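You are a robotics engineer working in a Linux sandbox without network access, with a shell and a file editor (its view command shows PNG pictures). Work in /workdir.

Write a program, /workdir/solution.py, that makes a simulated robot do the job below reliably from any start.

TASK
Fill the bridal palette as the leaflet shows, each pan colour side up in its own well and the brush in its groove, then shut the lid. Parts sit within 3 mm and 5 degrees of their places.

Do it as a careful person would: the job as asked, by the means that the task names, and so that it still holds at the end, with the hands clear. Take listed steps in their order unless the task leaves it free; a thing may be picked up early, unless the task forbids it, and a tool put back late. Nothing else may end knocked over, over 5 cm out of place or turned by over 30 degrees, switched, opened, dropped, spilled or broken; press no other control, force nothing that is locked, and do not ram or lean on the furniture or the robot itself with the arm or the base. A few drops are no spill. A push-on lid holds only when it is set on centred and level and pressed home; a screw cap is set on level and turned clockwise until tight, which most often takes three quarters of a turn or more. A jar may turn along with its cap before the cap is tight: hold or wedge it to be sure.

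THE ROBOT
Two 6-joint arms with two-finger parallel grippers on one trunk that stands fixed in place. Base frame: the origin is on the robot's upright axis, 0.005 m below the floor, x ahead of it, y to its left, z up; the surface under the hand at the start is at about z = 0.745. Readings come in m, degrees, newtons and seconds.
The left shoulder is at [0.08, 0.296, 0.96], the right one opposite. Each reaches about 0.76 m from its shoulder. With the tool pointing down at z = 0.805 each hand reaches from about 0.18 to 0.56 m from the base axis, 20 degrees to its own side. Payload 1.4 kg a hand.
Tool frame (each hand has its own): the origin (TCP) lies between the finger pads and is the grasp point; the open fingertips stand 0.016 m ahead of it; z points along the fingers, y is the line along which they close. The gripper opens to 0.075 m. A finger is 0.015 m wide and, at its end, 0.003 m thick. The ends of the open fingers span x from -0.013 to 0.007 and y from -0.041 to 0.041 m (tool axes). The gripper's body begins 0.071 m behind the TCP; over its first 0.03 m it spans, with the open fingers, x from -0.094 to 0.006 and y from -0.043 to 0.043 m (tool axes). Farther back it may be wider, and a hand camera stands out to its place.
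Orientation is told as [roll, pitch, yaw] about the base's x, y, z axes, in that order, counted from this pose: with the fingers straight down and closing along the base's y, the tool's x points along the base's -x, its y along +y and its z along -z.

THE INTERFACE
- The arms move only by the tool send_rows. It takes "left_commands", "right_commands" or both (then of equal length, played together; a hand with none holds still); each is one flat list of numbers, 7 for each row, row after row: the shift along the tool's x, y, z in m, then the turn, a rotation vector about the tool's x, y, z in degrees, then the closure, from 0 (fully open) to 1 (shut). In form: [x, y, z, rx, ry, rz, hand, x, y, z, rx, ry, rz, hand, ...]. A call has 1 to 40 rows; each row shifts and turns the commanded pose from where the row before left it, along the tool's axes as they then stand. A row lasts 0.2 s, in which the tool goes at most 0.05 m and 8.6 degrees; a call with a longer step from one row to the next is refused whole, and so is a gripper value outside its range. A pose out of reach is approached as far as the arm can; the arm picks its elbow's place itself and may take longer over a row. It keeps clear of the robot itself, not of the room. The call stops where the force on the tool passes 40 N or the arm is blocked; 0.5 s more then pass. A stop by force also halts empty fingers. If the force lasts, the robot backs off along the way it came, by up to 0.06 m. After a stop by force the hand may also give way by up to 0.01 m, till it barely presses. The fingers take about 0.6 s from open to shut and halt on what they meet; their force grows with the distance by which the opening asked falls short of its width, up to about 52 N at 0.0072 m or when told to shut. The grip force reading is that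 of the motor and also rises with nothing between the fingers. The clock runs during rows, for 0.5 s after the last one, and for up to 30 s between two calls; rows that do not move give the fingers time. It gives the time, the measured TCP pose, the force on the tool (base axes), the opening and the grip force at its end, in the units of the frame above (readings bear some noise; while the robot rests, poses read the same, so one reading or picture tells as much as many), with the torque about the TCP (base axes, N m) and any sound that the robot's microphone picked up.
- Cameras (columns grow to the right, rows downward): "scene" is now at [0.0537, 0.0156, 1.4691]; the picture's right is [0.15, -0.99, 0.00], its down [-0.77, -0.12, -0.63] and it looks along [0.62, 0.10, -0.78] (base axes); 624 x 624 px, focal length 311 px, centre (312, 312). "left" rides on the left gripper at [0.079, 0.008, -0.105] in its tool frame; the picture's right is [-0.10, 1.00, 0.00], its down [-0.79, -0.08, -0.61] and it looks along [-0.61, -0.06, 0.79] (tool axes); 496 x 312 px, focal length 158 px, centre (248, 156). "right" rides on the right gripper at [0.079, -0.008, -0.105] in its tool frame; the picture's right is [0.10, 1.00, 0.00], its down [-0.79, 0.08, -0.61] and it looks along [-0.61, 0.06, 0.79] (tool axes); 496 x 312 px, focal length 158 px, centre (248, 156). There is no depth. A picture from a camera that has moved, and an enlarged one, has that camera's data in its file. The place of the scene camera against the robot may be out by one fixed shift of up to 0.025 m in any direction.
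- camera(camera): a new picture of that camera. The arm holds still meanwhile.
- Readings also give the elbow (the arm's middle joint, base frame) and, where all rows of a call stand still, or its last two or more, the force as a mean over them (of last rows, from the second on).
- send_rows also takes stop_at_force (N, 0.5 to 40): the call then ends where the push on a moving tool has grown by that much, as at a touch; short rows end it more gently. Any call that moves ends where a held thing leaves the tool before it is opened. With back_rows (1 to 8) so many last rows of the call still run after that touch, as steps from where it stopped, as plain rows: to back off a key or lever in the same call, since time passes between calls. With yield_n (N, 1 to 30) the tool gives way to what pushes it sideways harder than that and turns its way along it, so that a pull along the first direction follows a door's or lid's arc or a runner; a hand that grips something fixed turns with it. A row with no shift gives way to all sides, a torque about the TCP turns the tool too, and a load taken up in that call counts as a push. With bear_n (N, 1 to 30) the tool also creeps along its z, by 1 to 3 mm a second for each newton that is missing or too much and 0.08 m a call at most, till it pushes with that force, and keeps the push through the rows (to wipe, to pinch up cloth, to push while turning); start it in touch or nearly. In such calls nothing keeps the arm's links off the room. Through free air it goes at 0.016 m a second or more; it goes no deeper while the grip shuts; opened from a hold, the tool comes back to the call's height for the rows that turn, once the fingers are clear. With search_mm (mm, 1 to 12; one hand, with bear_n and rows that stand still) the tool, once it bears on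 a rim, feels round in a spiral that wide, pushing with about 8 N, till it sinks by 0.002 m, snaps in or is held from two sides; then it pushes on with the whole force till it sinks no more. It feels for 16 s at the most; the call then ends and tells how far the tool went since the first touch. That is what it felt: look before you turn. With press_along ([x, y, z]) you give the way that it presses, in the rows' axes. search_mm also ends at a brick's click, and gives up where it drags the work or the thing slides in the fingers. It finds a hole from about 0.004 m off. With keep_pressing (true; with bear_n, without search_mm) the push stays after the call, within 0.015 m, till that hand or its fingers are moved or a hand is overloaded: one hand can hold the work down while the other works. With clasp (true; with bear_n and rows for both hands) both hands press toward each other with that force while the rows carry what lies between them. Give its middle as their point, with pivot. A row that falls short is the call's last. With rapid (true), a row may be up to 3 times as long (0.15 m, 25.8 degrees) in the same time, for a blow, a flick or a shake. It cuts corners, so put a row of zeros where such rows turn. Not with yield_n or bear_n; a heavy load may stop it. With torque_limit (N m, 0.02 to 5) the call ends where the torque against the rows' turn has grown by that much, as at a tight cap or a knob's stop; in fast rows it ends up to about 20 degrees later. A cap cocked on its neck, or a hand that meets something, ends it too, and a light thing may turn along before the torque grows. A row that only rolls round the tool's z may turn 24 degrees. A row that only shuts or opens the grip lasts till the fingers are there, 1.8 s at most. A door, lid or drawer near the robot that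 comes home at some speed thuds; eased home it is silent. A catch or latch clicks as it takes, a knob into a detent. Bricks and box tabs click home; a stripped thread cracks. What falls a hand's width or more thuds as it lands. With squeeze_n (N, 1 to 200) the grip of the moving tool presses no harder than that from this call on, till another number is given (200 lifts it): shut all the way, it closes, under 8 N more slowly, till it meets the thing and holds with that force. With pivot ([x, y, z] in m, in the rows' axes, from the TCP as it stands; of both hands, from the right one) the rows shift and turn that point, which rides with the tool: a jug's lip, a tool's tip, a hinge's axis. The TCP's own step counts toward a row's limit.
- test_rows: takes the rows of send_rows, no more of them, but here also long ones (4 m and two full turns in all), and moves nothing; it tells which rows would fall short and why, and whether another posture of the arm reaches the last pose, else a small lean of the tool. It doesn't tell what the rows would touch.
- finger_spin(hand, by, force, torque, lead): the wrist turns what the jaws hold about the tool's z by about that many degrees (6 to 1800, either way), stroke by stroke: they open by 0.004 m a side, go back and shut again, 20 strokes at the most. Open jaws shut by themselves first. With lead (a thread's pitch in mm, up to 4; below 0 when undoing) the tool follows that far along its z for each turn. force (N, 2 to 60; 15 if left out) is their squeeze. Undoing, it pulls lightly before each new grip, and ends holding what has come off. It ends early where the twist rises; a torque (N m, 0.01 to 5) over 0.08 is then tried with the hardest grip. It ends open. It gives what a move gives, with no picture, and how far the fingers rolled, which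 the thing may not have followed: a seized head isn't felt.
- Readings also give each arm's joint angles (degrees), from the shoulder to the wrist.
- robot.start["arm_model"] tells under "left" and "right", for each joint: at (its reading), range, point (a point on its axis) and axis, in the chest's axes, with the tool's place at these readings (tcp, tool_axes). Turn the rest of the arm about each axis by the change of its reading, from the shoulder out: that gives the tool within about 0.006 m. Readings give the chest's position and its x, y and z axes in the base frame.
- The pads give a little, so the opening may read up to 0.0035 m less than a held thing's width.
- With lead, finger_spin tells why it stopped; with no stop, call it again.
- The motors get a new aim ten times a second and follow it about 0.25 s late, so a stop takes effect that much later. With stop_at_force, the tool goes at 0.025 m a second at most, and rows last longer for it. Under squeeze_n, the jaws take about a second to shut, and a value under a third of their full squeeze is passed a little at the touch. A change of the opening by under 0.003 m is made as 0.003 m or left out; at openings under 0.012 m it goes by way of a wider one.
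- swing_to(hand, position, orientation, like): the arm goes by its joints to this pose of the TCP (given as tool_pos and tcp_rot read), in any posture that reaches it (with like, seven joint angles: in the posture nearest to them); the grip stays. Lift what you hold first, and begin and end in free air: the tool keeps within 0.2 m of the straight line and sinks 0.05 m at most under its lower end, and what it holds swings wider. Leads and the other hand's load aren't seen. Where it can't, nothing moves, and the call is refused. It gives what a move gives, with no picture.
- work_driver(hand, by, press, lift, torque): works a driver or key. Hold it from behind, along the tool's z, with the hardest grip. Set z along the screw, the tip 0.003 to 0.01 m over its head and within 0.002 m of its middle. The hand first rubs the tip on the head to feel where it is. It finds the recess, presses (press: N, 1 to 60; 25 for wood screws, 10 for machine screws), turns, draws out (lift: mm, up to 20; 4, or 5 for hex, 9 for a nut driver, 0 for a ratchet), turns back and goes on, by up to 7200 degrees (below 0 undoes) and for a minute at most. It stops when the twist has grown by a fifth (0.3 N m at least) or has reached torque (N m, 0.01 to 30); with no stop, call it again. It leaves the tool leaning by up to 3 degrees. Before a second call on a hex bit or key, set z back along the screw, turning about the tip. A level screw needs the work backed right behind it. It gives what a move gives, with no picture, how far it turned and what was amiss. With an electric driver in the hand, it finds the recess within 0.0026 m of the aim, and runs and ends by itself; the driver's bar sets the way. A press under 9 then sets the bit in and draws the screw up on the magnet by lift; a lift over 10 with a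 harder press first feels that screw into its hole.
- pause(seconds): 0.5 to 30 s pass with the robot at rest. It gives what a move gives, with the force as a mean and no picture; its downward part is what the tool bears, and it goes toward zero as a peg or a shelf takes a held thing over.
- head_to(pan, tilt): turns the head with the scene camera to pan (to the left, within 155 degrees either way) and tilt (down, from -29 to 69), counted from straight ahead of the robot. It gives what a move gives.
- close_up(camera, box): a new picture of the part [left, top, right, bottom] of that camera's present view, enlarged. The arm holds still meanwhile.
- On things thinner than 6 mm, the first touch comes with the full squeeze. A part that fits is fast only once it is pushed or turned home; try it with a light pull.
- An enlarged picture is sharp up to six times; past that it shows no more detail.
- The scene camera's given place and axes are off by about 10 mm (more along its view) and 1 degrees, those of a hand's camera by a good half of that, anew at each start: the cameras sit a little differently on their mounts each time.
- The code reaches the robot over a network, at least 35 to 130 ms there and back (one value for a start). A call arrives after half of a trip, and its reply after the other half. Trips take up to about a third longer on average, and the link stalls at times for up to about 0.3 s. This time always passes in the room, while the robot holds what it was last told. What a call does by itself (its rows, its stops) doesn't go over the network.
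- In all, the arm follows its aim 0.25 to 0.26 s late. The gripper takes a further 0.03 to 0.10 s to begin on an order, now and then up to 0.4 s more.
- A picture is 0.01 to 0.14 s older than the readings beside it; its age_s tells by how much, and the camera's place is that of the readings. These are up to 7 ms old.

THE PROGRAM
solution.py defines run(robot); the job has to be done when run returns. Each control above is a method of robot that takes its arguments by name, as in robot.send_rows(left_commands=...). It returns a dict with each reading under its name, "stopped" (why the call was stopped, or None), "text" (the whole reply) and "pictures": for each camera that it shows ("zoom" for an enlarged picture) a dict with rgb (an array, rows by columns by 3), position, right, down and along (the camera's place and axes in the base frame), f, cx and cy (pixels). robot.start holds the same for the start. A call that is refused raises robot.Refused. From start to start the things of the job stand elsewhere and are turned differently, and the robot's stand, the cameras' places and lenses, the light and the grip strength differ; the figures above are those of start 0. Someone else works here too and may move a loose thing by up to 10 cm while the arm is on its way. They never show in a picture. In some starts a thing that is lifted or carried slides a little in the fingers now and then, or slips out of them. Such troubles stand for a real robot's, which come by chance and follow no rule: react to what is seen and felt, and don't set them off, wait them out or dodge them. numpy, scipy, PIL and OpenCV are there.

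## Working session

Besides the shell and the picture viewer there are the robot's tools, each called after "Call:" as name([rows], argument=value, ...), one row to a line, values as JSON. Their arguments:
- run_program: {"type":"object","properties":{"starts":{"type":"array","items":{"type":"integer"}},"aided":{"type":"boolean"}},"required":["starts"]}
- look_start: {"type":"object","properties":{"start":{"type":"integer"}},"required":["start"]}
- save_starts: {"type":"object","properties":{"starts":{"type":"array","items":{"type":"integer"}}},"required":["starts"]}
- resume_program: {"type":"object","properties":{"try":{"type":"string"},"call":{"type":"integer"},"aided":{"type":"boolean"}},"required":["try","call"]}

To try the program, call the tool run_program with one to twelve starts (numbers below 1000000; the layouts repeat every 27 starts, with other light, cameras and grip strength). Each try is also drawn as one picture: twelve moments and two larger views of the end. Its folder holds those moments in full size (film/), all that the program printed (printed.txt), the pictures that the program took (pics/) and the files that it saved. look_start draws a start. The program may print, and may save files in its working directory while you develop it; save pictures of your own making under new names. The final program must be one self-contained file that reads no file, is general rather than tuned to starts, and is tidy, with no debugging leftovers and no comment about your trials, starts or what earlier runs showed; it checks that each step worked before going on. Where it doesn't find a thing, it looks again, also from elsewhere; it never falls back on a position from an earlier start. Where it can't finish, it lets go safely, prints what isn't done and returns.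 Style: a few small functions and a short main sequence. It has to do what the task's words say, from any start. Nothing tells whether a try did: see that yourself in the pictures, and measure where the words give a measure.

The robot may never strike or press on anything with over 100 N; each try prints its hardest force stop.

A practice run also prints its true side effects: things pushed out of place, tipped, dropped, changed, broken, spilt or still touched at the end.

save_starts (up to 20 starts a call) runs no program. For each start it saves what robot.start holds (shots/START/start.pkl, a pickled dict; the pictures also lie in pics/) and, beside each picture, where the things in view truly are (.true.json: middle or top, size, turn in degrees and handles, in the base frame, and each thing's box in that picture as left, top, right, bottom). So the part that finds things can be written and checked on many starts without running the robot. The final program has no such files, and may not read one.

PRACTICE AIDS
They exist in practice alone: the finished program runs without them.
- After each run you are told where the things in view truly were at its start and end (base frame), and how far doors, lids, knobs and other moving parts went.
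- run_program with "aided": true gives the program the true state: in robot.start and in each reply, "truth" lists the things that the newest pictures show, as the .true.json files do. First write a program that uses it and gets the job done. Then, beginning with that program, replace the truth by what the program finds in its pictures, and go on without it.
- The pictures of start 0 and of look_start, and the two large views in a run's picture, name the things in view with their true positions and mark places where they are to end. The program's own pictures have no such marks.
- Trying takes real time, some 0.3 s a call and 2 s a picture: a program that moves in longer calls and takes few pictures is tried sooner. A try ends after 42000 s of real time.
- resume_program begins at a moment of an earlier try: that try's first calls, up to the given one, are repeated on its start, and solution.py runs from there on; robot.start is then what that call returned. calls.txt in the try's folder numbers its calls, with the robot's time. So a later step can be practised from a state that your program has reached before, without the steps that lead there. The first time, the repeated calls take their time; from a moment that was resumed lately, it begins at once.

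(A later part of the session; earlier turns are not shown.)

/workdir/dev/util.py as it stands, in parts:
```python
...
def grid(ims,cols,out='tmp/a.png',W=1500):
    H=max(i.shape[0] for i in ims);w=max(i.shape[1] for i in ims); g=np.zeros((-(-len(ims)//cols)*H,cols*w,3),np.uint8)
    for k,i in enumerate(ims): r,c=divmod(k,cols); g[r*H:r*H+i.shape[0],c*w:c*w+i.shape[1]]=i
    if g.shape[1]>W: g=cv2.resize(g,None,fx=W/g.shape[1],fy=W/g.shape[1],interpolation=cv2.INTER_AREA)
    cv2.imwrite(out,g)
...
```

```bash
cd /workdir && ls . dev tmp runs && cat dev/a_geom.py dev/b_arm.py
```

```text
.:
dev
pics
runs
shots
solution.py
start0
tmp

dev:
a_geom.py
b_arm.py
c_vision.py
exp1.py
exp2.py
exp3.py
exp4.py
kin.py
util.py

runs:
002_start1
004_start0
005_start0
006_start0
006_start1
006_start2
007_start0
008_start0
008_start18
008_start5

tmp:
a.png
all.txt
an.py
b.png
c.py
g.py
k.py
m.py
m0.png
m1.png
m2.png
mont.py
r.py
t1.py
v.py
"""Fills the bridal palette as its leaflet shows and shuts the lid.

The scene camera finds the things. Each grip and each fit is then steered by the hand's own camera,
which measures the part against the fingers and against its well. Lengths are in m, poses are 4x4.
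"""
import itertools

import cv2
import numpy as np
from numpy.linalg import inv, norm
from scipy.spatial.transform import Rotation

MM = 0.001
DEG = np.pi / 180
UP = np.array([0.0, 0.0, 1.0])
DOWNWARD = np.diag([-1.0, 1.0, -1.0])


class Trouble(Exception):
    """A step did not work and has to be begun anew."""


# ---------------------------------------------------------------- poses

def pose(point=(0, 0, 0), axes=None):
    result = np.eye(4)
    result[:3, 3] = point
    if axes is not None:
        result[:3, :3] = axes
    return result


def spin(vector):
    return cv2.Rodrigues(np.asarray(vector, float))[0]


def spin_vector(axes):
    return Rotation.from_matrix(axes[:3, :3]).as_rotvec()


def level(point, yaw):
    return pose(point, spin(UP * yaw))


def heading(place):
    return np.arctan2(place[1, 0], place[0, 0])


def slope(place):
    return np.arccos(np.clip(place[2, 2], -1, 1))


def wrap(angle, period=2 * np.pi):
    return (angle + period / 2) % period - period / 2


def carry(place, points):
    return np.asarray(points) @ place[:3, :3].T + place[:3, 3]


def raised(place, height):
    return pose(UP * height) @ place


def blend(start, end, share):
    turn = spin(spin_vector(end[:3, :3] @ start[:3, :3].T) * share)
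    return pose(start[:3, 3] + share * (end[:3, 3] - start[:3, 3]), turn @ start[:3, :3])


def hand_pose(point, yaw, lean, bank=0.0):
    """Fingers at a point, leaning from straight down toward the direction yaw, and sideways by bank."""
    return pose(point, spin(UP * yaw) @ spin([bank, 0, 0]) @ spin([0, -lean, 0]) @ DOWNWARD)


# ---------------------------------------------------------------- arms

SIDES = {"left": 1, "right": -1}
TIP = pose((6 * MM, 0, 16 * MM))            # the fingertips in the tool frame; hand poses refer to them
WRIST_TO_TIP = TIP[:3, 3] + (0.044, 0, 0.1662)
UPPER_ARM, FOREARM, ELBOW_KINK, WRIST = 0.264, np.hypot(0.245, 0.06), np.arctan2(0.06, 0.245), 0.0741
JOINT_RANGE = np.array([[-100, -40, 30, -80, -75, -110], [100, 100, 160, 84, 75, 110]]) * DEG
PLAY = np.array([0.38, 1.5, 0.85, 0.75, 0.72, 0.65]) * DEG     # how far friction lets each joint trail its aim
SAG = np.array([0, 0.28, 0.1, 0, 0, 0]) * DEG


def arm_root(side):
    return np.array([0.06, 0.3 * SIDES[side], 0.96])


def forward(side, joints):
    """The hand pose for these joint angles."""
    pitches = np.cumsum(joints[1:4]) - (0, ELBOW_KINK, 0)
    links = np.array([UPPER_ARM, FOREARM, WRIST])
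    swing = spin(UP * joints[0])
    wrist = swing @ (0.02 + links @ np.sin(pitches), 0, links @ np.cos(pitches))
    axes = swing @ spin([0, pitches[2], 0]) @ spin([joints[4], 0, 0]) @ spin(UP * joints[5])
    return pose(arm_root(side) + wrist + axes @ WRIST_TO_TIP, axes)


def inverse(side, hand):
    """The joint angles for a hand pose; out of reach the elbow comes out straight."""
    wrist = hand[:3, 3] - hand[:3, :3] @ WRIST_TO_TIP - arm_root(side)
    swing = np.arctan2(wrist[1], wrist[0])
    axes = spin(-UP * swing) @ hand[:3, :3]
    pitch = np.arctan2(axes[0, 2], axes[2, 2]) % (2 * np.pi)
    out = np.hypot(*wrist[:2]) - 0.02 - WRIST * np.sin(pitch)
    up = wrist[2] - WRIST * np.cos(pitch)
    bend = np.arccos(np.clip((out ** 2 + up ** 2 - UPPER_ARM ** 2 - FOREARM ** 2) / (2 * UPPER_ARM * FOREARM), -1, 1))
    shoulder = np.arctan2(out, up) - np.arctan2(FOREARM * np.sin(bend), UPPER_ARM + FOREARM * np.cos(bend))
    elbow = bend + ELBOW_KINK
    return np.array([swing, shoulder, elbow, pitch - shoulder - elbow,
                     -np.arcsin(np.clip(axes[1, 2], -1, 1)), np.arctan2(axes[1, 0], axes[1, 1])])


def leeway(side, hand):
    """How far the tightest joint stays inside its working range at this pose."""
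    joints = inverse(side, hand)
    return min((joints - JOINT_RANGE[0]).min(), (JOINT_RANGE[1] - joints).min())


def levers(side, joints):
    """The fingertips' shift for a turn of each joint."""
    here = forward(side, joints)[:3, 3]
    return np.array([forward(side, joints + step)[:3, 3] - here for step in np.eye(6) * 1e-4]).T / 1e-4


class Motors:
    """One arm as its motors read it, driven so as to make up for the friction of its joints."""

    def __init__(self, robot, side):
        self.robot, self.side = robot, side
        self.note(robot.start)
        self.aim = self.joints.copy()
        self.trend = np.zeros(6)
        self.closure = 0.0

    def note(self, reply):
        self.reply = reply
        axes = Rotation.from_euler("xyz", reply[self.side + "_tcp_rot"], degrees=True).as_matrix() @ DOWNWARD
        self.read = pose(reply[self.side + "_tool_pos"], axes) @ TIP
        self.joints = inverse(self.side, self.read)
        self.opening = reply[self.side + "_opening"]
        self.force = np.array(reply[self.side + "_contact_force"])

    def send(self, aims, **options):
        """Plays one row for each set of joint aims."""
        for first in range(0, len(aims), 40):
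            tools = [forward(self.side, aim) @ inv(TIP) for aim in [self.aim, *aims[first:first + 40]]]
            rows = []
            for before, after in zip(tools, tools[1:]):
                step = inv(before) @ after
                rows += [*step[:3, 3], *spin_vector(step) / DEG, self.closure]
            self.note(self.robot.send_rows(**{self.side + "_commands": [float(v) for v in rows]}, **options))
            self.aim = aims[first:first + 40][-1].copy()

    def drive(self, targets, stride=0.03):
        """Goes in straight lines through the targets, each joint led by as much as it trails."""
        here, joints, aims = self.read, self.joints, []
        for target in targets:
            length = max(norm(target[:3, 3] - here[:3, 3]) / stride, norm(spin_vector(inv(here) @ target)) / (5 * DEG))
            count = max(1, int(np.ceil(length)))
            shares = np.arange(1, count + 1) / count
            if target is targets[-1]:
                shares = np.r_[shares[:-1], 1 - np.array([0.4, 0.12, 0]) / count]
            for share in shares:
                step = inverse(self.side, blend(here, target, share)) - joints
                joints = joints + step
                self.trend = np.clip(self.trend + np.clip(step / (0.03 * DEG), -1, 1), -1, 1)
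                aims.append(joints + self.trend * PLAY - SAG)
            here = target
        self.send(aims + aims[-1:])

    def nudge(self, steps):
        """Turns some joints by a little, while friction holds the others."""
        trend = np.where(np.abs(steps) > 0.03 * DEG, np.sign(steps), 0)
        going_on = (trend == self.trend) & (trend != 0)
        aim = np.where(going_on, self.aim, self.joints + 0.8 * trend * PLAY - SAG) + steps
        self.trend = trend
        self.send([aim, aim])

    def settle(self, point, tolerance=0.3 * MM):
        """Puts the fingertips, with the wrist alone, where the shoulder's swing leads to the point."""
        for count in range(8):
            lever = levers(self.side, self.joints)
            steps = np.zeros(6)
            steps[3:5] = np.linalg.solve(lever[:, [1, 3, 4]], point - self.read[:3, 3])[1:]
            if norm(lever @ steps) < tolerance:
                break
            self.nudge(0.8 * steps)
        return count, lever @ steps
```

```bash
cd /workdir && cat dev/c_vision.py dev/util.py tmp/t1.py; cat dev/exp4.py
```

```text
# ---------------------------------------------------------------- the things

# The leaflet: the parts in the order of its steps, and their places in mm from the middle of the palette's top,
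# with x toward the square wells and y toward the hinge. The brush's bristles point along x.
LEAFLET = {"brown": (12, 38), "orange": (-30, 38), "gold": (-72, 38),
           "purple": (12, -4), "blue": (-30, -4), "green": (-72, -4),
           "cream": (66, -6), "pink": (66, 38), "brush": (0, -48)}
SQUARES = ("cream", "pink")
# Hue and its spread in degrees, least and most saturation.
COLOURS = {"brown": (14, 10, 0.25, 0.66), "orange": (18, 7, 0.68, 1), "gold": (39, 12, 0.66, 1),
           "purple": (293, 22, 0.3, 1), "blue": (230, 20, 0.3, 1), "green": (118, 30, 0.3, 1),
           "cream": (39, 13, 0.14, 0.52), "pink": (346, 13, 0.3, 0.85), "brush": (348, 13, 0.42, 1),
           "wood": (31, 8, 0.36, 0.85)}
PALETTE = np.array([98, 66, 16]) * MM        # half length, half width, height
HINGE, LID_LENGTH, LID_THICKNESS, LID_OPEN = 68.5 * MM, 134 * MM, 11 * MM, 135 * DEG
WELL_DEPTH, PART_HEIGHT, BOARD_HEIGHT = 6 * MM, 12 * MM, 8 * MM
HANDLE = np.array([[-66, -57, -46, 10, 36], [4.5, 5.5, 6, 6, 5.8]]) * MM       # the brush's radius along its length


def half_width(name):
    return (6 if name == "brush" else 18 if name in SQUARES else 16) * MM


def stand(name):
    """How high a part's origin (a pan's top, the brush's axis) lies over what it rests on."""
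    return PART_HEIGHT / 2 if name == "brush" else PART_HEIGHT


def seat(name):
    return pose((*np.array(LEAFLET[name]) * MM, stand(name) - WELL_DEPTH))


def circle(radius, count=48):
    """Points of an outline and the way it runs there, anticlockwise."""
    angles = (np.arange(count) + 0.5) * 2 * np.pi / count
    outward = np.c_[np.cos(angles), np.sin(angles), 0 * angles]
    return radius * outward, np.cross(UP, outward)


def rectangle(half_x, half_y, count=48):
    outward = np.repeat([[1.0, 0, 0], [0, 1, 0], [-1, 0, 0], [0, -1, 0]], count // 4, axis=0)
    along = np.cross(UP, outward)
    return (outward + along * np.tile(np.linspace(-0.88, 0.88, count // 4), 4)[:, None]) * (half_x, half_y, 0), along


def pan_ring(name, margin, count=48):
    half = half_width(name) + margin
    return rectangle(half, half, count) if name in SQUARES else circle(half, count)


def handle_outline(eye):
    """The border of the brush's coloured handle as seen from the eye."""
    toward = np.array([0, *eye[1:]]) / norm(eye[1:])
    across = np.cross(toward, (1, 0, 0))
    lengths, arc = np.linspace(-63, 33, 28), np.linspace(-1, 1, 9)
    grazing = np.arccos(6 * MM / norm(eye[1:]))
    runs = [(lengths, -grazing + 0 * lengths), (lengths[::-1], grazing + 0 * lengths), (36 + 0 * arc, arc),
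            (-66 + 0 * arc, np.pi + arc if eye[0] < HANDLE[0, 0] else -arc)]
    lines = [np.outer(x * MM, (1, 0, 0)) + np.interp(x * MM, *HANDLE)[:, None]
             * (np.outer(np.cos(angle), toward) + np.outer(np.sin(angle), across)) for x, angle in runs]
    along = np.vstack([np.diff(line, axis=0) for line in lines])
    return np.vstack([(line[1:] + line[:-1]) / 2 for line in lines]), along / norm(along, axis=1)[:, None]


def part_model(name):
    """A model tells for an eye in its own frame the edges in view: (points, directions, tone on their left)."""
    if name == "brush":
        return lambda eye: [(*handle_outline(eye), name)]
    return lambda eye: [(*pan_ring(name, -0.7 * MM, 96), name)]


def floor_outline(name, eye):
    """The border of what shows of an empty well's bright floor."""
    middle = seat(name)[:3, 3] * (1, 1, 0)
    order = np.inf if name in SQUARES else 2
    rim, floor = (0.8 * MM, 0.0), (-0.6 * MM, -WELL_DEPTH)
    edges = []
    for (margin, height), (other_margin, other_height) in ((rim, floor), (floor, rim)):
        points, along = pan_ring(name, margin, 40)
        points = points + middle + UP * height
        through = eye + (points - eye) * (other_height - eye[2]) / (height - eye[2])
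        shown = norm((through - middle)[:, :2], order, axis=1) < half_width(name) + other_margin - 0.3 * MM
        edges.append((points[shown], along[shown], "bright"))
    return edges


def palette_model(filled):
    """The palette with the parts that are in it, given with their poses in its frame."""
    def model(eye):
        points, along = rectangle(*PALETTE[:2], 120)
        facing = np.sum(np.cross(along, UP) * (eye - points), axis=1) > 0
        points[facing, 2] = -11 * MM
        clear = along[:, 0] > -0.5
        edges = [(points[clear], -along[clear], "bright")]
        for name in list(LEAFLET)[:-1]:
            if name in filled:
                points, along = pan_ring(name, -0.7 * MM, 32)
                edges.append((carry(filled[name], points), along @ filled[name][:3, :3].T, name))
            else:
                edges += floor_outline(name, eye)
        return edges
    return model


# ---------------------------------------------------------------- seeing

def camera_pose(picture):
    axes = np.column_stack([picture[key] for key in ("right", "down", "along")])
    return pose(picture["position"], Rotation.from_matrix(axes).as_matrix())


class View:
    """A picture with its camera's pose."""

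    def __init__(self, picture, place):
        self.rgb = cv2.GaussianBlur(np.float32(picture["rgb"]) / 255, (0, 0), 0.7)
        self.place, self.focus = place, picture["f"]
        self.centre = np.array([picture["cx"], picture["cy"]]) - 0.5
        self.free = np.zeros(self.rgb.shape[:2], np.float32)
        self.free[3:-3, 3:-3] = 1

    def project(self, points):
        local = carry(inv(self.place), points)
        return self.centre + self.focus * local[..., :2] / np.maximum(local[..., 2:], 0.01)

    def eye(self, place):
        return carry(inv(place), self.place[:3, 3])

    def cover(self, points):
        """Rules out the part of the picture that a convex body hides."""
        hull = cv2.convexHull(np.int32(np.round(self.project(points))))
        cv2.fillConvexPoly(self.free, hull, 0)


def sample(image, pixels):
    grid = np.float32(pixels).reshape(-1, pixels.shape[-2], 2)
    return cv2.remap(image, grid, None, cv2.INTER_LINEAR).reshape(pixels.shape[:-1] + image.shape[2:])


def likeness(rgb, tone):
    """From 0 to 1, how well colours match one of COLOURS."""
    hsv = cv2.cvtColor(np.float32(rgb).reshape(1, -1, 3), cv2.COLOR_RGB2HSV).reshape(rgb.shape)
    hue, spread, least, most = COLOURS[tone]
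    return (np.clip((spread - np.abs(wrap(hsv[..., 0] - hue, 360))) / 4 + 0.5, 0, 1)
            * np.clip(np.minimum(hsv[..., 1] - least, most + 0.04 - hsv[..., 1]) / 0.08 + 0.5, 0, 1))


def edge_strength(inner, outer, tone):
    """How clearly the colours on the two sides of a line tell an edge of that tone."""
    scale = np.maximum(norm(inner, axis=-1), norm(outer, axis=-1)) + 0.05
    if tone == "bright":
        return np.maximum((inner - outer).sum(-1), 0) / 1.7 / scale
    return likeness(inner, tone) * (1 - 0.5 * likeness(outer, tone)) * norm(inner - outer, axis=-1) / scale


def edges_in_view(view, model, place):
    """The model's edges at that pose: their points, the outward normals in the picture, and their tones."""
    for points, along, tone in model(view.eye(place)):
        if len(points):
            run = view.project(carry(place, points + along * 1e-4)) - view.project(carry(place, points))
            yield carry(place, points), run[:, ::-1] * (-1, 1) / (norm(run, axis=1)[:, None] + 1e-12), tone


def seek(view, model, place, span, depths=(0,)):
    """Shifts the model across the line of sight to where its edges show best."""
    sight = place[:3, 3] - view.place[:3, 3]
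    across = np.cross(sight, view.place[:3, 1])
    axes = np.array([axis / norm(axis) for axis in (across, np.cross(sight, across), sight)])
    steps = np.linspace(-span, span, 25)
    shifts = np.array(list(itertools.product(steps, steps, depths))) @ axes
    reach = max(2.0, 0.09 * span * view.focus / norm(sight))
    score = np.zeros(len(shifts))
    for points, normals, tone in edges_in_view(view, model, place):
        pixels, normals = view.project(points[::2] + shifts[:, None]), normals[::2] * reach
        strength = edge_strength(sample(view.rgb, pixels - normals), sample(view.rgb, pixels + normals), tone)
        score += (np.minimum(strength, 0.5 if tone == "bright" else 0.15) * sample(view.free, pixels)).sum(axis=1)
    return pose(shifts[np.argmax(score)]) @ place


def edge_offsets(view, pixels, normals, tone, reach):
    """How far along each normal the true edge lies, in pixels; NaN where none shows."""
    steps = np.arange(-reach - 3, reach + 3.1, 0.5)
    lines = pixels[:, None] + normals[:, None] * steps[:, None]
    beside = normals[:, None, ::-1] * (1, -1)
    colours = sum(sample(view.rgb, lines + beside * side) for side in (-1.5, 0, 1.5)) / 3
    change = (colours[:, 2:] - colours[:, :-2])[:, 4:-4]
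    inner, outer = colours[:, :-10], colours[:, 10:]
    if tone == "bright":
        steep = np.maximum(-change.sum(-1), 0) / 1.7
        fitting = edge_strength(inner, outer, tone) / (norm(outer, axis=-1) + 0.05)
    else:
        steep = norm(change, axis=-1)
        fitting = likeness(inner, tone)
        if reach < 4:
            fitting = fitting * np.exp(-(norm(inner - inner[:, :1], axis=-1) / (0.15 * norm(inner[:, :1], axis=-1) + 0.01)) ** 2)
    rows = np.arange(len(pixels))
    peak = np.argmax(steep * fitting, axis=1)
    shown = (fitting[rows, peak] > 0.25) & (steep[rows, peak] > 0.012)
    for _ in range(3):
        peak = np.clip(peak, 1, steep.shape[1] - 2)
        before, at, after = (steep[rows, peak + k] for k in (-1, 0, 1))
        offsets = steps[peak + 5] + 0.25 * (after - before) / np.maximum(2 * at - before - after, 1e-6)
        peak = peak + np.argmax([before, at, after], axis=0) - 1
    shown &= (at >= before) & (at >= after) & (sample(view.free, pixels) > 0.5)
    return np.where(shown, offsets, np.nan)


def fit(view, model, start, doubt, reaches=(12, 8, 5, 3, 3, 3)):
    """Fits a model's pose to the picture's edges. Doubt is how far off (m, rad) the start may be.

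    Returns the pose and the share of the edges in view that were found where it puts them.
    """
    place, firmness = start, np.repeat(1 / np.array(doubt), 3)
    for reach in reaches:
        groups = list(edges_in_view(view, model, place))
        points, normals = (np.vstack([group[k] for group in groups]) for k in (0, 1))
        offsets = np.concatenate([edge_offsets(view, view.project(p), n, tone, reach) for p, n, tone in groups])
        in_view = np.sum(sample(view.free, view.project(points)) > 0.5)
        found = np.isfinite(offsets)
        if found.sum() < 12:
            return start, 0.0
        points, normals, offsets = points[found], normals[found], offsets[found]
        pull = np.sum((view.project(points + np.eye(3)[:, None] * 1e-5) - view.project(points)) * normals, -1).T / 1e-5
        slopes = np.c_[pull, np.cross(points - place[:3, 3], pull)]
        back = np.r_[start[:3, 3] - place[:3, 3], spin_vector(start @ inv(place))]
        step = np.zeros(6)
        for width in reach * np.array([1, 0.6, 0.4, 0.3, 0.25]):
            weights = 1 / (1 + ((offsets - slopes @ step) / width) ** 2) ** 2 / (reach / 4) ** 2
            step = np.linalg.solve(slopes.T * weights @ slopes + np.diag(firmness ** 2),
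                                   slopes.T * weights @ offsets + firmness ** 2 * back)
        place = pose(place[:3, 3] + step[:3], spin(step[3:]) @ place[:3, :3])
    return place, np.sum(np.abs(offsets - slopes @ step) < 1) / max(in_view, 40)


def fingertips(view, expected):
    """The picture's two dark fingertips that lie nearest to the expected pixels."""
    light = view.rgb.max(axis=2)
    tips = []
    for column, row in np.int32(expected):
        left, top = max(0, column - 60), max(0, row - 60)
        patch = light[top:row + 110, left:column + 60]
        dark = np.uint8(patch < (np.percentile(patch[-30:], 10) + np.median(patch[:30])) / 2)
        dark = cv2.morphologyEx(dark, cv2.MORPH_OPEN, np.ones((3, 3)))
        labels = cv2.connectedComponents(dark)[1]
        rows, columns = np.nonzero(labels == np.bincount(labels[-1], dark[-1]).argmax())
        tips.append((left + columns[rows < rows.min() + 5].mean(), top + rows.min()))
    return np.array(tips)

import pickle,json,glob,sys,time
np.set_printoptions(precision=2,suppress=True,linewidth=200)
def overlay(view,model,place,txt='',scale=1,start=None):
    im=np.uint8(255*np.clip(view.rgb*(.6+.4*view.free[...,None]),0,1)**.8)[:,:,::-1].copy()
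    if scale!=1: im=cv2.resize(im,None,fx=scale,fy=scale,interpolation=cv2.INTER_CUBIC)
    for p,n,tone in edges_in_view(view,model,place):
        px=view.project(p); o=edge_offsets(view,px,n,tone,3)
        for a,d in zip(px,o):
            if np.abs(a).max()<3000: cv2.circle(im,tuple(np.int32(np.round(((a+.5)*scale-.5)*16))),14,(0,255,0) if abs(d)<1 else (0,0,255) if np.isfinite(d) else (255,128,0),-1,cv2.LINE_AA,4)
    cv2.putText(im,txt,(4,14),0,.5,(0,255,255),1); return im
def grid(ims,cols,out='tmp/a.png',W=1500):
    H=max(i.shape[0] for i in ims);w=max(i.shape[1] for i in ims); g=np.zeros((-(-len(ims)//cols)*H,cols*w,3),np.uint8)
    for k,i in enumerate(ims): r,c=divmod(k,cols); g[r*H:r*H+i.shape[0],c*w:c*w+i.shape[1]]=i
    if g.shape[1]>W: g=cv2.resize(g,None,fx=W/g.shape[1],fy=W/g.shape[1],interpolation=cv2.INTER_AREA)
    cv2.imwrite(out,g)
def diff(a,b): return np.r_[(a[:3,3]-b[:3,3])*1000,spin_vector(a@inv(b))/DEG]
for f in ('a_geom','b_arm','c_vision','util'): exec(open(f'dev/{f}.py').read())
ims=[]
names='gold orange brown green blue purple pink cream brush'.split()
for n in (0,18):
    truth,log=pickle.load(open(f'runs/008_start{n}/log.pkl','rb'))
    pal=truth[0]; P=level(np.array(pal['centre'])+[0,0,.008],pal['yaw']*DEG); mount={}
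    for l in log:
        c=l[3]['pictures']['zoom']; cam=camera_pose(c)
        if l[0]=='palette':
            v=View(c,cam); m=palette_model({}); t=time.time(); X,q=fit(v,m,seek(v,m,P,.035,(-.03,0,.03)),(.05,.1)); print('scene',diff(X,P),q,time.time()-t); 
        if l[1]=='scene': continue
        read=l[4]@pose((.002,0,0))
        if l[0]=='fingers':
            M=inv(read)@cam; v=View(c,M); pts=np.array([[0,s*(l[5]/2+.0012),0] for s in (-1,1)]); px=fingertips(v,v.project(pts))
            rays=np.c_[(px-v.centre)/v.focus,[1,1]]@M[:3,:3].T; rays/=norm(rays,axis=1)[:,None]
            A=[np.eye(3)-np.outer(r,r) for r in rays]; e=np.linalg.solve(sum(A),sum(a@p for a,p in zip(A,pts)))
            print(l[1],'mount',(e-M[:3,3])*1000,[a@(e-p)*1000 for a,p in zip(A,pts)][0]); mount[l[1]]=pose(e,M[:3,:3])
        if l[0] in('pal','small'):
            v=View(c,read@mount[l[1]]); m=palette_model({}); X,q=fit(v,m,seek(v,m,P,.02,(-.01,0,.01)),(.05,.2),(16,12,8,5,3,3,3))
            true=P@inv(X)@read; print(l[0],l[1],diff(true,read),round(q,2),inverse(l[1],true)/DEG-inverse(l[1],read)/DEG)
            if l[0]=='pal' and n==0: ims.append(overlay(v,m,X))
        if l[0]=='hpart':
            t=l[2]; nm=names[truth.index(t)-1]; G=level(np.array(t['centre'])+UP*(stand(nm)-.006),t['yaw']*DEG)
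            v=View(c,read@mount[l[1]]); m=part_model(nm); X,q=fit(v,m,seek(v,m,G,.015,(-.01,0,.01)),(.02,.3))
            print(nm,diff(X,G),round(q,2)); 
            if nm in('cream','brown','brush'): ims.append(overlay(v,m,X))
grid(ims[1:3]+ims[8:9]+ims[10:],3)
import pickle
np.set_printoptions(precision=2,suppress=True,linewidth=200)
def run(robot):
    arms={s:Motors(robot,s) for s in SIDES}; log=[]
    def zoom(cam,p,w,tag,c=None):
        c=c or robot.start['pictures']['scene']; d=np.array(p)-c['position']; z=d@c['along']; w=w*c['f']/z
        u=c['cx']+c['f']*(d@c['right'])/z; v=c['cy']+c['f']*(d@c['down'])/z
        r=robot.close_up(camera=cam,box=[max(0,int(u-w)),int(v-w),min(624,int(u+w)),int(v+w)]); log.append((tag,cam,p,r))
    def hz(a,box,tag,p=None):
        r=robot.close_up(camera=a.side,box=box); log.append((tag,a.side,p,r,a.read.copy(),a.opening))
    def go(a,T,tag=''):
        a.drive([T]); print(tag,(a.read[:3,3]-T[:3,3])*1000,(a.joints-inverse(a.side,T))/DEG,a.reply['stopped'])
    park=lambda a:go(a,hand_pose([.25,.48*SIDES[a.side],.95],0,0))
    for a in arms.values(): park(a); hz(a,[178,112,318,200],'fingers')
    truth=robot.camera(camera='scene')['truth']
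    pal=[t for t in truth if t['name']=='bridal palette'][0]; P=level(np.array(pal['centre'])+[0,0,.008],pal['yaw']*DEG)
    zoom('scene',P[:3,3],.14,'palette')
    for y in (-.36,-.05,.26): zoom('scene',[.5,y,.75],.21,'tile')
    parts=[t for t in truth if t['name'].endswith(' pan') or t['name'].endswith('w brush')]
    for t in parts: zoom('scene',t['centre'],.13,'part')
    rng=np.random.default_rng(1)
    for a in arms.values():
        def best(p,dy=0):
            d=p-arm_root(a.side); y=np.arctan2(d[1],d[0])+dy
            for l in range(10,60,3):
                T=hand_pose(p,y,l*DEG)
                if leeway(a.side,T)>.05: break
            return T
        a.closure=.35
        for x,y,z,dy in ((0,0,.09,0),(-.05,-.03,.04,.5),(.05,-.03,.04,-.5),(0,-.08,.04,0),(0,.0,.03,0)):
            T=best(carry(P,[x,y,z]),dy); go(a,T,'pal'); hz(a,[108,50,388,226],'pal')
        for i in range(7):
            p=T[:3,3]+rng.uniform(-2,2,3)*MM; n,e=a.settle(p); print('settle',n,e*1000)
            if i<4: hz(a,[108,50,388,226],'small')
        for s in (.8,.5,-1.5):
            b=a.read[:3,3]; q=a.joints; a.nudge(np.array([0,s,0,0,0,0])*DEG); print('j2',s,(a.joints-q)/DEG); hz(a,[108,50,388,226],'small')
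        for t in parts:
            if (t['centre'][1]>P[1,3])!=(a.side=='left'): continue
            T=best(np.array(t['centre'])+[0,0,.035]); a.drive([raised(a.read,.1),raised(T,.1)]); go(a,T,'part'); hz(a,[178,82,318,170] if 'pan' in t['name'] else [128,50,368,200],'hpart',t)
        a.drive([raised(a.read,.1)]); park(a)
    a=arms['right']; a.closure=0
    p=np.array([.42,-.2,1.08]); y=robot.start['pictures']['scene']['position']-p; y/=norm(y); z=np.cross(UP,y); z/=norm(z); z*=np.sign(z[0])
    for sg in (1,-1):
        T=pose(p,np.c_[np.cross(sg*y,z),sg*y,z]); print(leeway('right',T),T[2,0])
        if leeway('right',T)>0: go(a,T); zoom('scene',p-.04*z,.09,'profile'); log[-1]+=(a.read.copy(),); break
    T=hand_pose([.3,-.35,.95],0,.2)@inv(TIP); a.note(robot.swing_to(hand='right',position=T[:3,3].tolist(),orientation=[0,-.2/DEG,0])); a.aim=inverse('right',T@TIP); print('swing',(a.joints-a.aim)/DEG)
    for d in (-.03,.03): go(a,raised(a.read,d))
    print(robot.test_rows(right_commands=[0,0,0,0,0,0,0])['text'])
    pickle.dump((truth,log),open('log.pkl','wb'))
```

View /workdir/tmp/a.png

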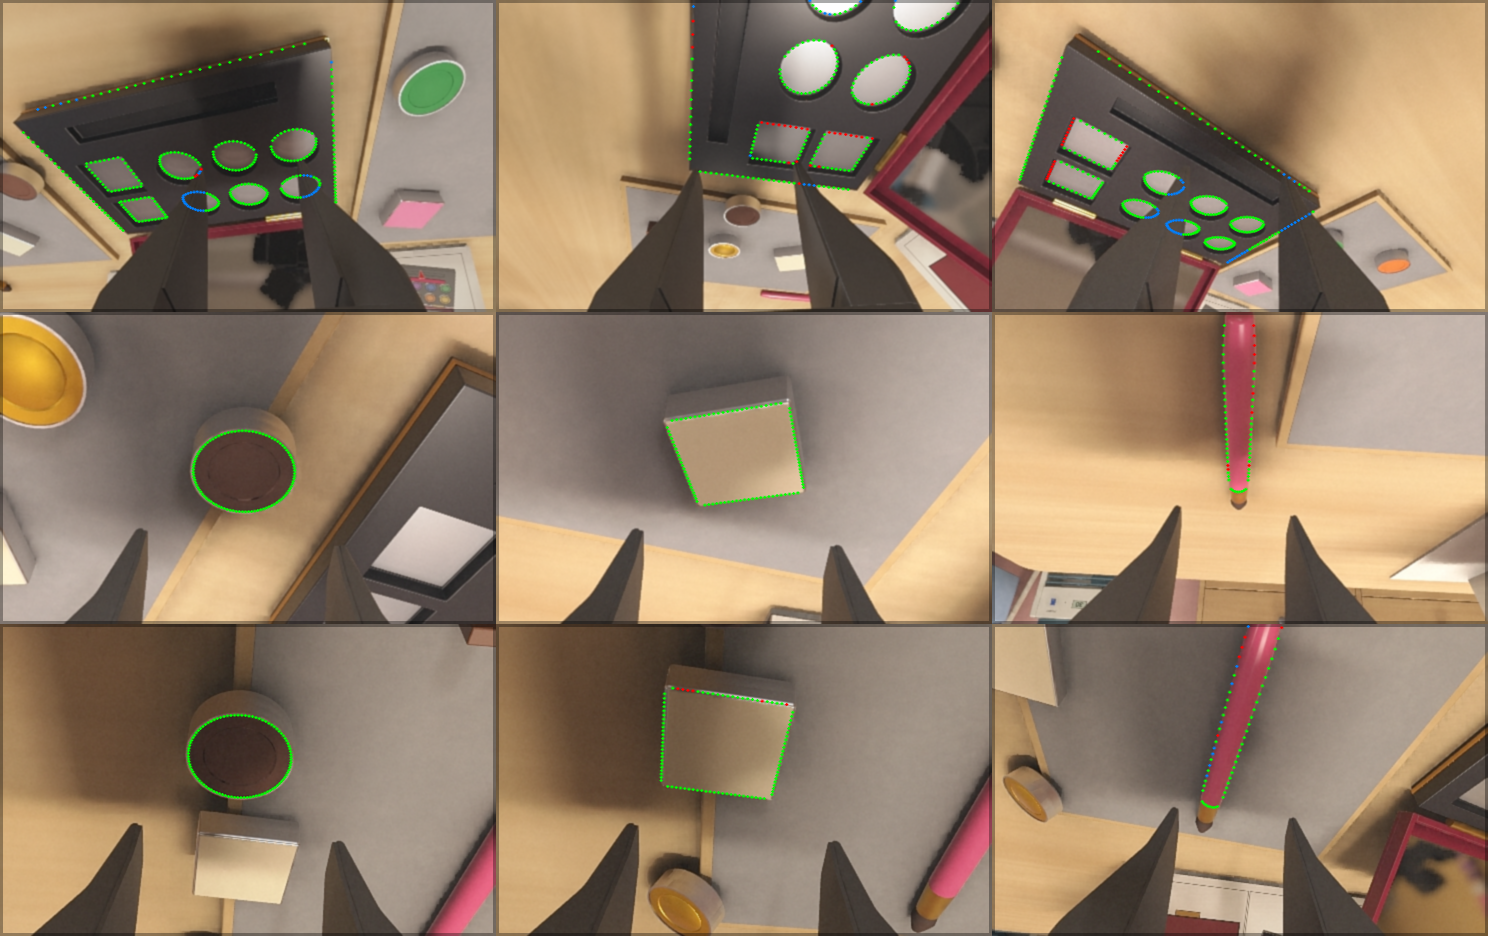

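View /workdir/start0/pics/000_scene.png

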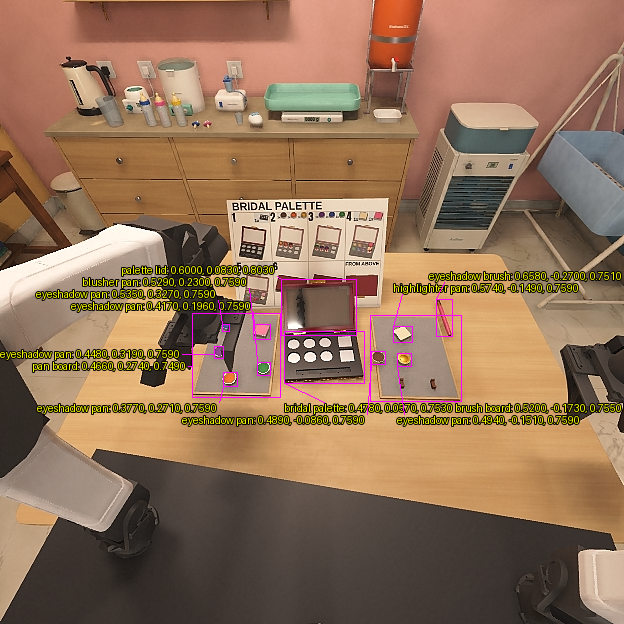

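```bash
cd /workdir && cat tmp/mont.py; ls shots/0 shots/0/pics runs/008_start0; cat shots/0/pics/*scene.true.json | head -c 3500; cat runs/008_start0/printed.txt | head -60
```

```text
import sys,cv2,numpy as np
out=sys.argv[1]; cols=int(sys.argv[2]); fs=sys.argv[3:]
ims=[cv2.imread(f) for f in fs]
H=max(i.shape[0] for i in ims);W=max(i.shape[1] for i in ims)
rows=(len(ims)+cols-1)//cols
g=np.zeros((rows*H,cols*W,3),np.uint8)
for k,(i,f) in enumerate(zip(ims,fs)):
    r,c=divmod(k,cols); i=i.copy(); cv2.putText(i,f.split('/')[-1][:-4],(4,14),0,.5,(0,255,255),1); g[r*H:r*H+i.shape[0],c*W:c*W+i.shape[1]]=i
if g.shape[1]>1500: s=1500/g.shape[1]; g=cv2.resize(g,None,fx=s,fy=s,interpolation=cv2.INTER_AREA)
cv2.imwrite(out,g)
runs/008_start0:
calls.txt
film
film.png
log.pkl
pics
printed.txt
solution.py

shots/0:
pics
start.pkl

shots/0/pics:
000_left.json
000_left.png
000_left.true.json
000_right.json
000_right.png
000_right.true.json
000_scene.json
000_scene.png
000_scene.true.json
{"time_s": 0.0, "things": [{"name": "bridal palette", "centre": [0.478, 0.057, 0.753], "size": [0.196, 0.132, 0.016], "yaw": -78.0, "tilt": 0, "foot_top_z": [0.745, 0.761], "box": [284, 331, 364, 383]}, {"name": "eyeshadow pan", "centre": [0.494, -0.151, 0.759], "size": [0.032, 0.032, 0.012], "yaw": 118.0, "tilt": 0, "foot_top_z": [0.753, 0.765], "box": [397, 353, 411, 366]}, {"name": "eyeshadow pan", "centre": [0.377, 0.271, 0.759], "size": [0.032, 0.032, 0.012], "yaw": -7.0, "tilt": 0, "foot_top_z": [0.753, 0.765], "box": [223, 372, 237, 386]}, {"name": "eyeshadow pan", "centre": [0.489, -0.086, 0.759], "size": [0.032, 0.032, 0.012], "yaw": 84.0, "tilt": 0, "foot_top_z": [0.753, 0.765], "box": [371, 351, 385, 364]}, {"name": "eyeshadow pan", "centre": [0.417, 0.196, 0.759], "size": [0.032, 0.032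, 0.012], "yaw": 32.0, "tilt": 0, "foot_top_z": [0.753, 0.765], "box": [257, 362, 270, 375]}, {"name": "eyeshadow pan", "centre": [0.535, 0.327, 0.759], "size": [0.032, 0.032, 0.012], "yaw": -83.0, "tilt": 0, "foot_top_z": [0.753, 0.765], "box": [222, 324, 229, 331]}, {"name": "eyeshadow pan", "centre": [0.448, 0.319, 0.759], "size": [0.032, 0.032, 0.012], "yaw": 84.0, "tilt": 0, "foot_top_z": [0.753, 0.765], "box": [214, 346, 223, 358]}, {"name": "blusher pan", "centre": [0.529, 0.23, 0.759], "size": [0.036, 0.036, 0.012], "yaw": 84.0, "tilt": 0, "foot_top_z": [0.753, 0.765], "box": [253, 324, 270, 339]}, {"name": "highlighter pan", "centre": [0.574, -0.149, 0.759], "size": [0.036, 0.036, 0.012], "yaw": -55.0, "tilt": 0, "foot_top_z": [0.753, 0.765], "box": [393, 326, 412, 342]}, {"name": "eyeshadow brush", "centre": [0.658, -0.27, 0.751], "size": [0.132, 0.012, 0.012], "yaw": 9.0, "tilt": 105, "foot_top_z": [0.743, 0.758], "box": [436, 299, 452, 336]}, {"name": "pan board", "centre": [0.466, 0.274, 0.749], "size": [0.19, 0.25, 0.008], "yaw": -83.0, "tilt": 0, "foot_top_z": [0.745, 0.753], "box": [192, 313, 280, 397]}, {"name": "palette lid", "centre": [0.6, 0.083, 0.803], "handles": [[0.646, 0.092, 0.855]], "moves": "turns", "axis": [-0.2, 0.98, 0.0], "pivot": [0.545, 0.071, 0.761], "now": 135.0, "shut_open": [0.0, 135.0], "box": [281, 279, 356, 335]}, {"name": "brush board", "centre": [0.52, -0.173, 0.755], "size": [0.19, 0.25, 0.021], "yaw": -83.0, "tilt": 0, "foot_top_z": [0.745, 0.766], "box": [370, 315, 461, 401]}]} [-1.88  0.38 -1.73] [-0.06  0.58 -0.06  0.33 -0.52  0.04] None
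 [-0.68  0.49 -0.88] [-0.05  0.25 -0.02  0.19 -0.06  0.05] None
pal [-0.68  0.69  1.55] [-0.11 -0.17 -0.03  0.3  -0.47 -0.37] None
pal [1.56 0.47 0.24] [ 0.02  0.06 -0.17 -0.03 -0.37 -0.32] None
pal [-0.64 -0.7   1.54] [ 0.   -0.39  0.38 -0.14  0.36  0.27] None
pal [ 1.88  0.86 -0.05] [ 0.16  0.12 -0.19 -0.02 -0.2  -0.03] None
pal [ 0.1  -0.82  1.94] [ 0.04 -0.25  0.01  0.03  0.26 -0.23] None
settle 7 [-0.08 -0.36 -0.01]
settle 7 [ 1.92 -0.39 -0.  ]
settle 2 [0.24 0.02 0.  ]
settle 1 [-0.01  0.14  0.  ]
settle 7 [ 1.18 -0.62 -0.02]
settle 1 [-0.19 -0.22 -0.  ]
settle 7 [-2.59  1.33 -0.01]
j2 0.8 [-0.05  0.24  0.1  -0.04 -0.09  0.05]
j2 0.5 [ 0.05  0.68 -0.13  0.15  0.09 -0.05]
j2 -1.5 [ 0.07 -1.14  0.07 -0.13  0.01  0.07]
part [-1.24 -0.96 -2.25] [-0.24  0.34  0.13 -0.17 -0.13 -0.17] None
part [-0.16  0.26 -1.95] [-0.01  0.35 -0.05 -0.1  -0.13 -0.15] None
part [ 0.97 -1.92  1.45] [-0.16  0.02 -0.37  0.25  0.22  0.09] None
part [ 0.07 -1.57 -0.55] [-0.04 -0.03  0.19 -0.26  0.38 -0.13] None
part [ 0.9  -1.82  0.24] [-0.08  0.05 -0.15 -0.1   0.27 -0.17] None
 [-3.68 -0.68  0.92] [ 0.17 -0.54  0.44  0.34 -0.18  0.47] None
pal [-0.4   0.76  1.67] [ 0.16 -0.09 -0.2   0.18  0.26  0.15] None
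pal [-0.93  0.32  2.37] [ 0.14 -0.72  0.91 -0.39  0.18  0.19] None
pal [-3.41 -3.1  -2.03] [-0.03 -0.04  0.55  0.42  0.06 -0.  ] None
pal [-1.03 -0.11 -1.35] [ 0.03  0.11  0.11 -0.02 -0.07  0.18] None
pal [1.15 0.48 3.08] [-0.04 -0.17 -0.32  0.19  0.02  0.06] None
settle 7 [0.18 0.58 0.07]
settle 4 [-0.04  0.   -0.01]
settle 7 [0.02 0.39 0.03]
settle 7 [0.49 0.31 0.09]
settle 1 [0.13 0.25 0.04]
settle 7 [ 0.13 -0.    0.01]
settle 0 [-0.15  0.13 -0.  ]
j2 0.8 [ 0.07  0.54 -0.08  0.04  0.22  0.07]
j2 0.5 [ 0.01 -0.02  0.39 -0.17  0.    0.01]
j2 -1.5 [-0.08 -0.98 -0.11  0.09 -0.12 -0.07]
part [-0.71  2.65  0.05] [ 0.29  0.04 -0.09  0.05 -0.06  0.24] None
part [-0.31 -0.47  0.15] [ 0.04 -0.15  0.24 -0.1   0.23  0.15] None
part [ 0.45 -0.77 -0.28] [-0.06  0.11 -0.14  0.04  0.1   0.01] None
part [-0.45  1.9   1.59] [ 0.2  -0.   -0.39  0.49  0.08  0.15] None
 [-1.84  1.75  3.39] [ 0.07 -0.85  0.13  0.44  0.04  0.17] None
0.02653793624881584 -0.7376035168299829
 [ 2.   -0.56 -4.11] [ 0.02  0.65 -0.12  0.67  0.2  -0.41] None
swing [-0.4   0.75  1.12 -3.79 -3.08  2.7 ]
 [-1.3  -3.85 -2.91] [ 0.12  0.81 -0.14  0.13  1.44  0.  ] None
 [-0.25 -0.43  3.79] [ 0.08 -1.05  0.11 -0.02  0.28  0.11] None
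every row is in reach
```

```bash
cd /workdir && rm -f tmp/a.png && cat > tmp/t2.py <<'E'
for f in ('a_geom','b_arm','c_vision','util'): exec(open(f'dev/{f}.py').read())
ims=[]
truth,log=pickle.load(open('runs/008_start18/log.pkl','rb'))
for l in log:
    c=l[3]['pictures']['zoom']
    if l[0] in('tile','profile'): ims.append(c['rgb'][:,:,::-1]); print(l[0],c['rgb'].shape,c['f'])
ims.append(np.vstack([cv2.imread('shots/0/pics/000_left.png')]+[l[3]['pictures']['zoom']['rgb'][:,:,::-1] for l in pickle.load(open('runs/008_start0/log.pkl','rb'))[1] if l[0]=='fingers'][:1]))
ims.append(np.vstack([l[3]['pictures']['zoom']['rgb'][:,:,::-1] for l in log if l[0]=='fingers']))
grid(ims,3)
E
python3 tmp/t2.py
```

```text
tile (624, 624, 3) 1195.3
tile (624, 624, 3) 1233.8
tile (624, 624, 3) 1274.9
profile (624, 624, 3) 1738.5
```

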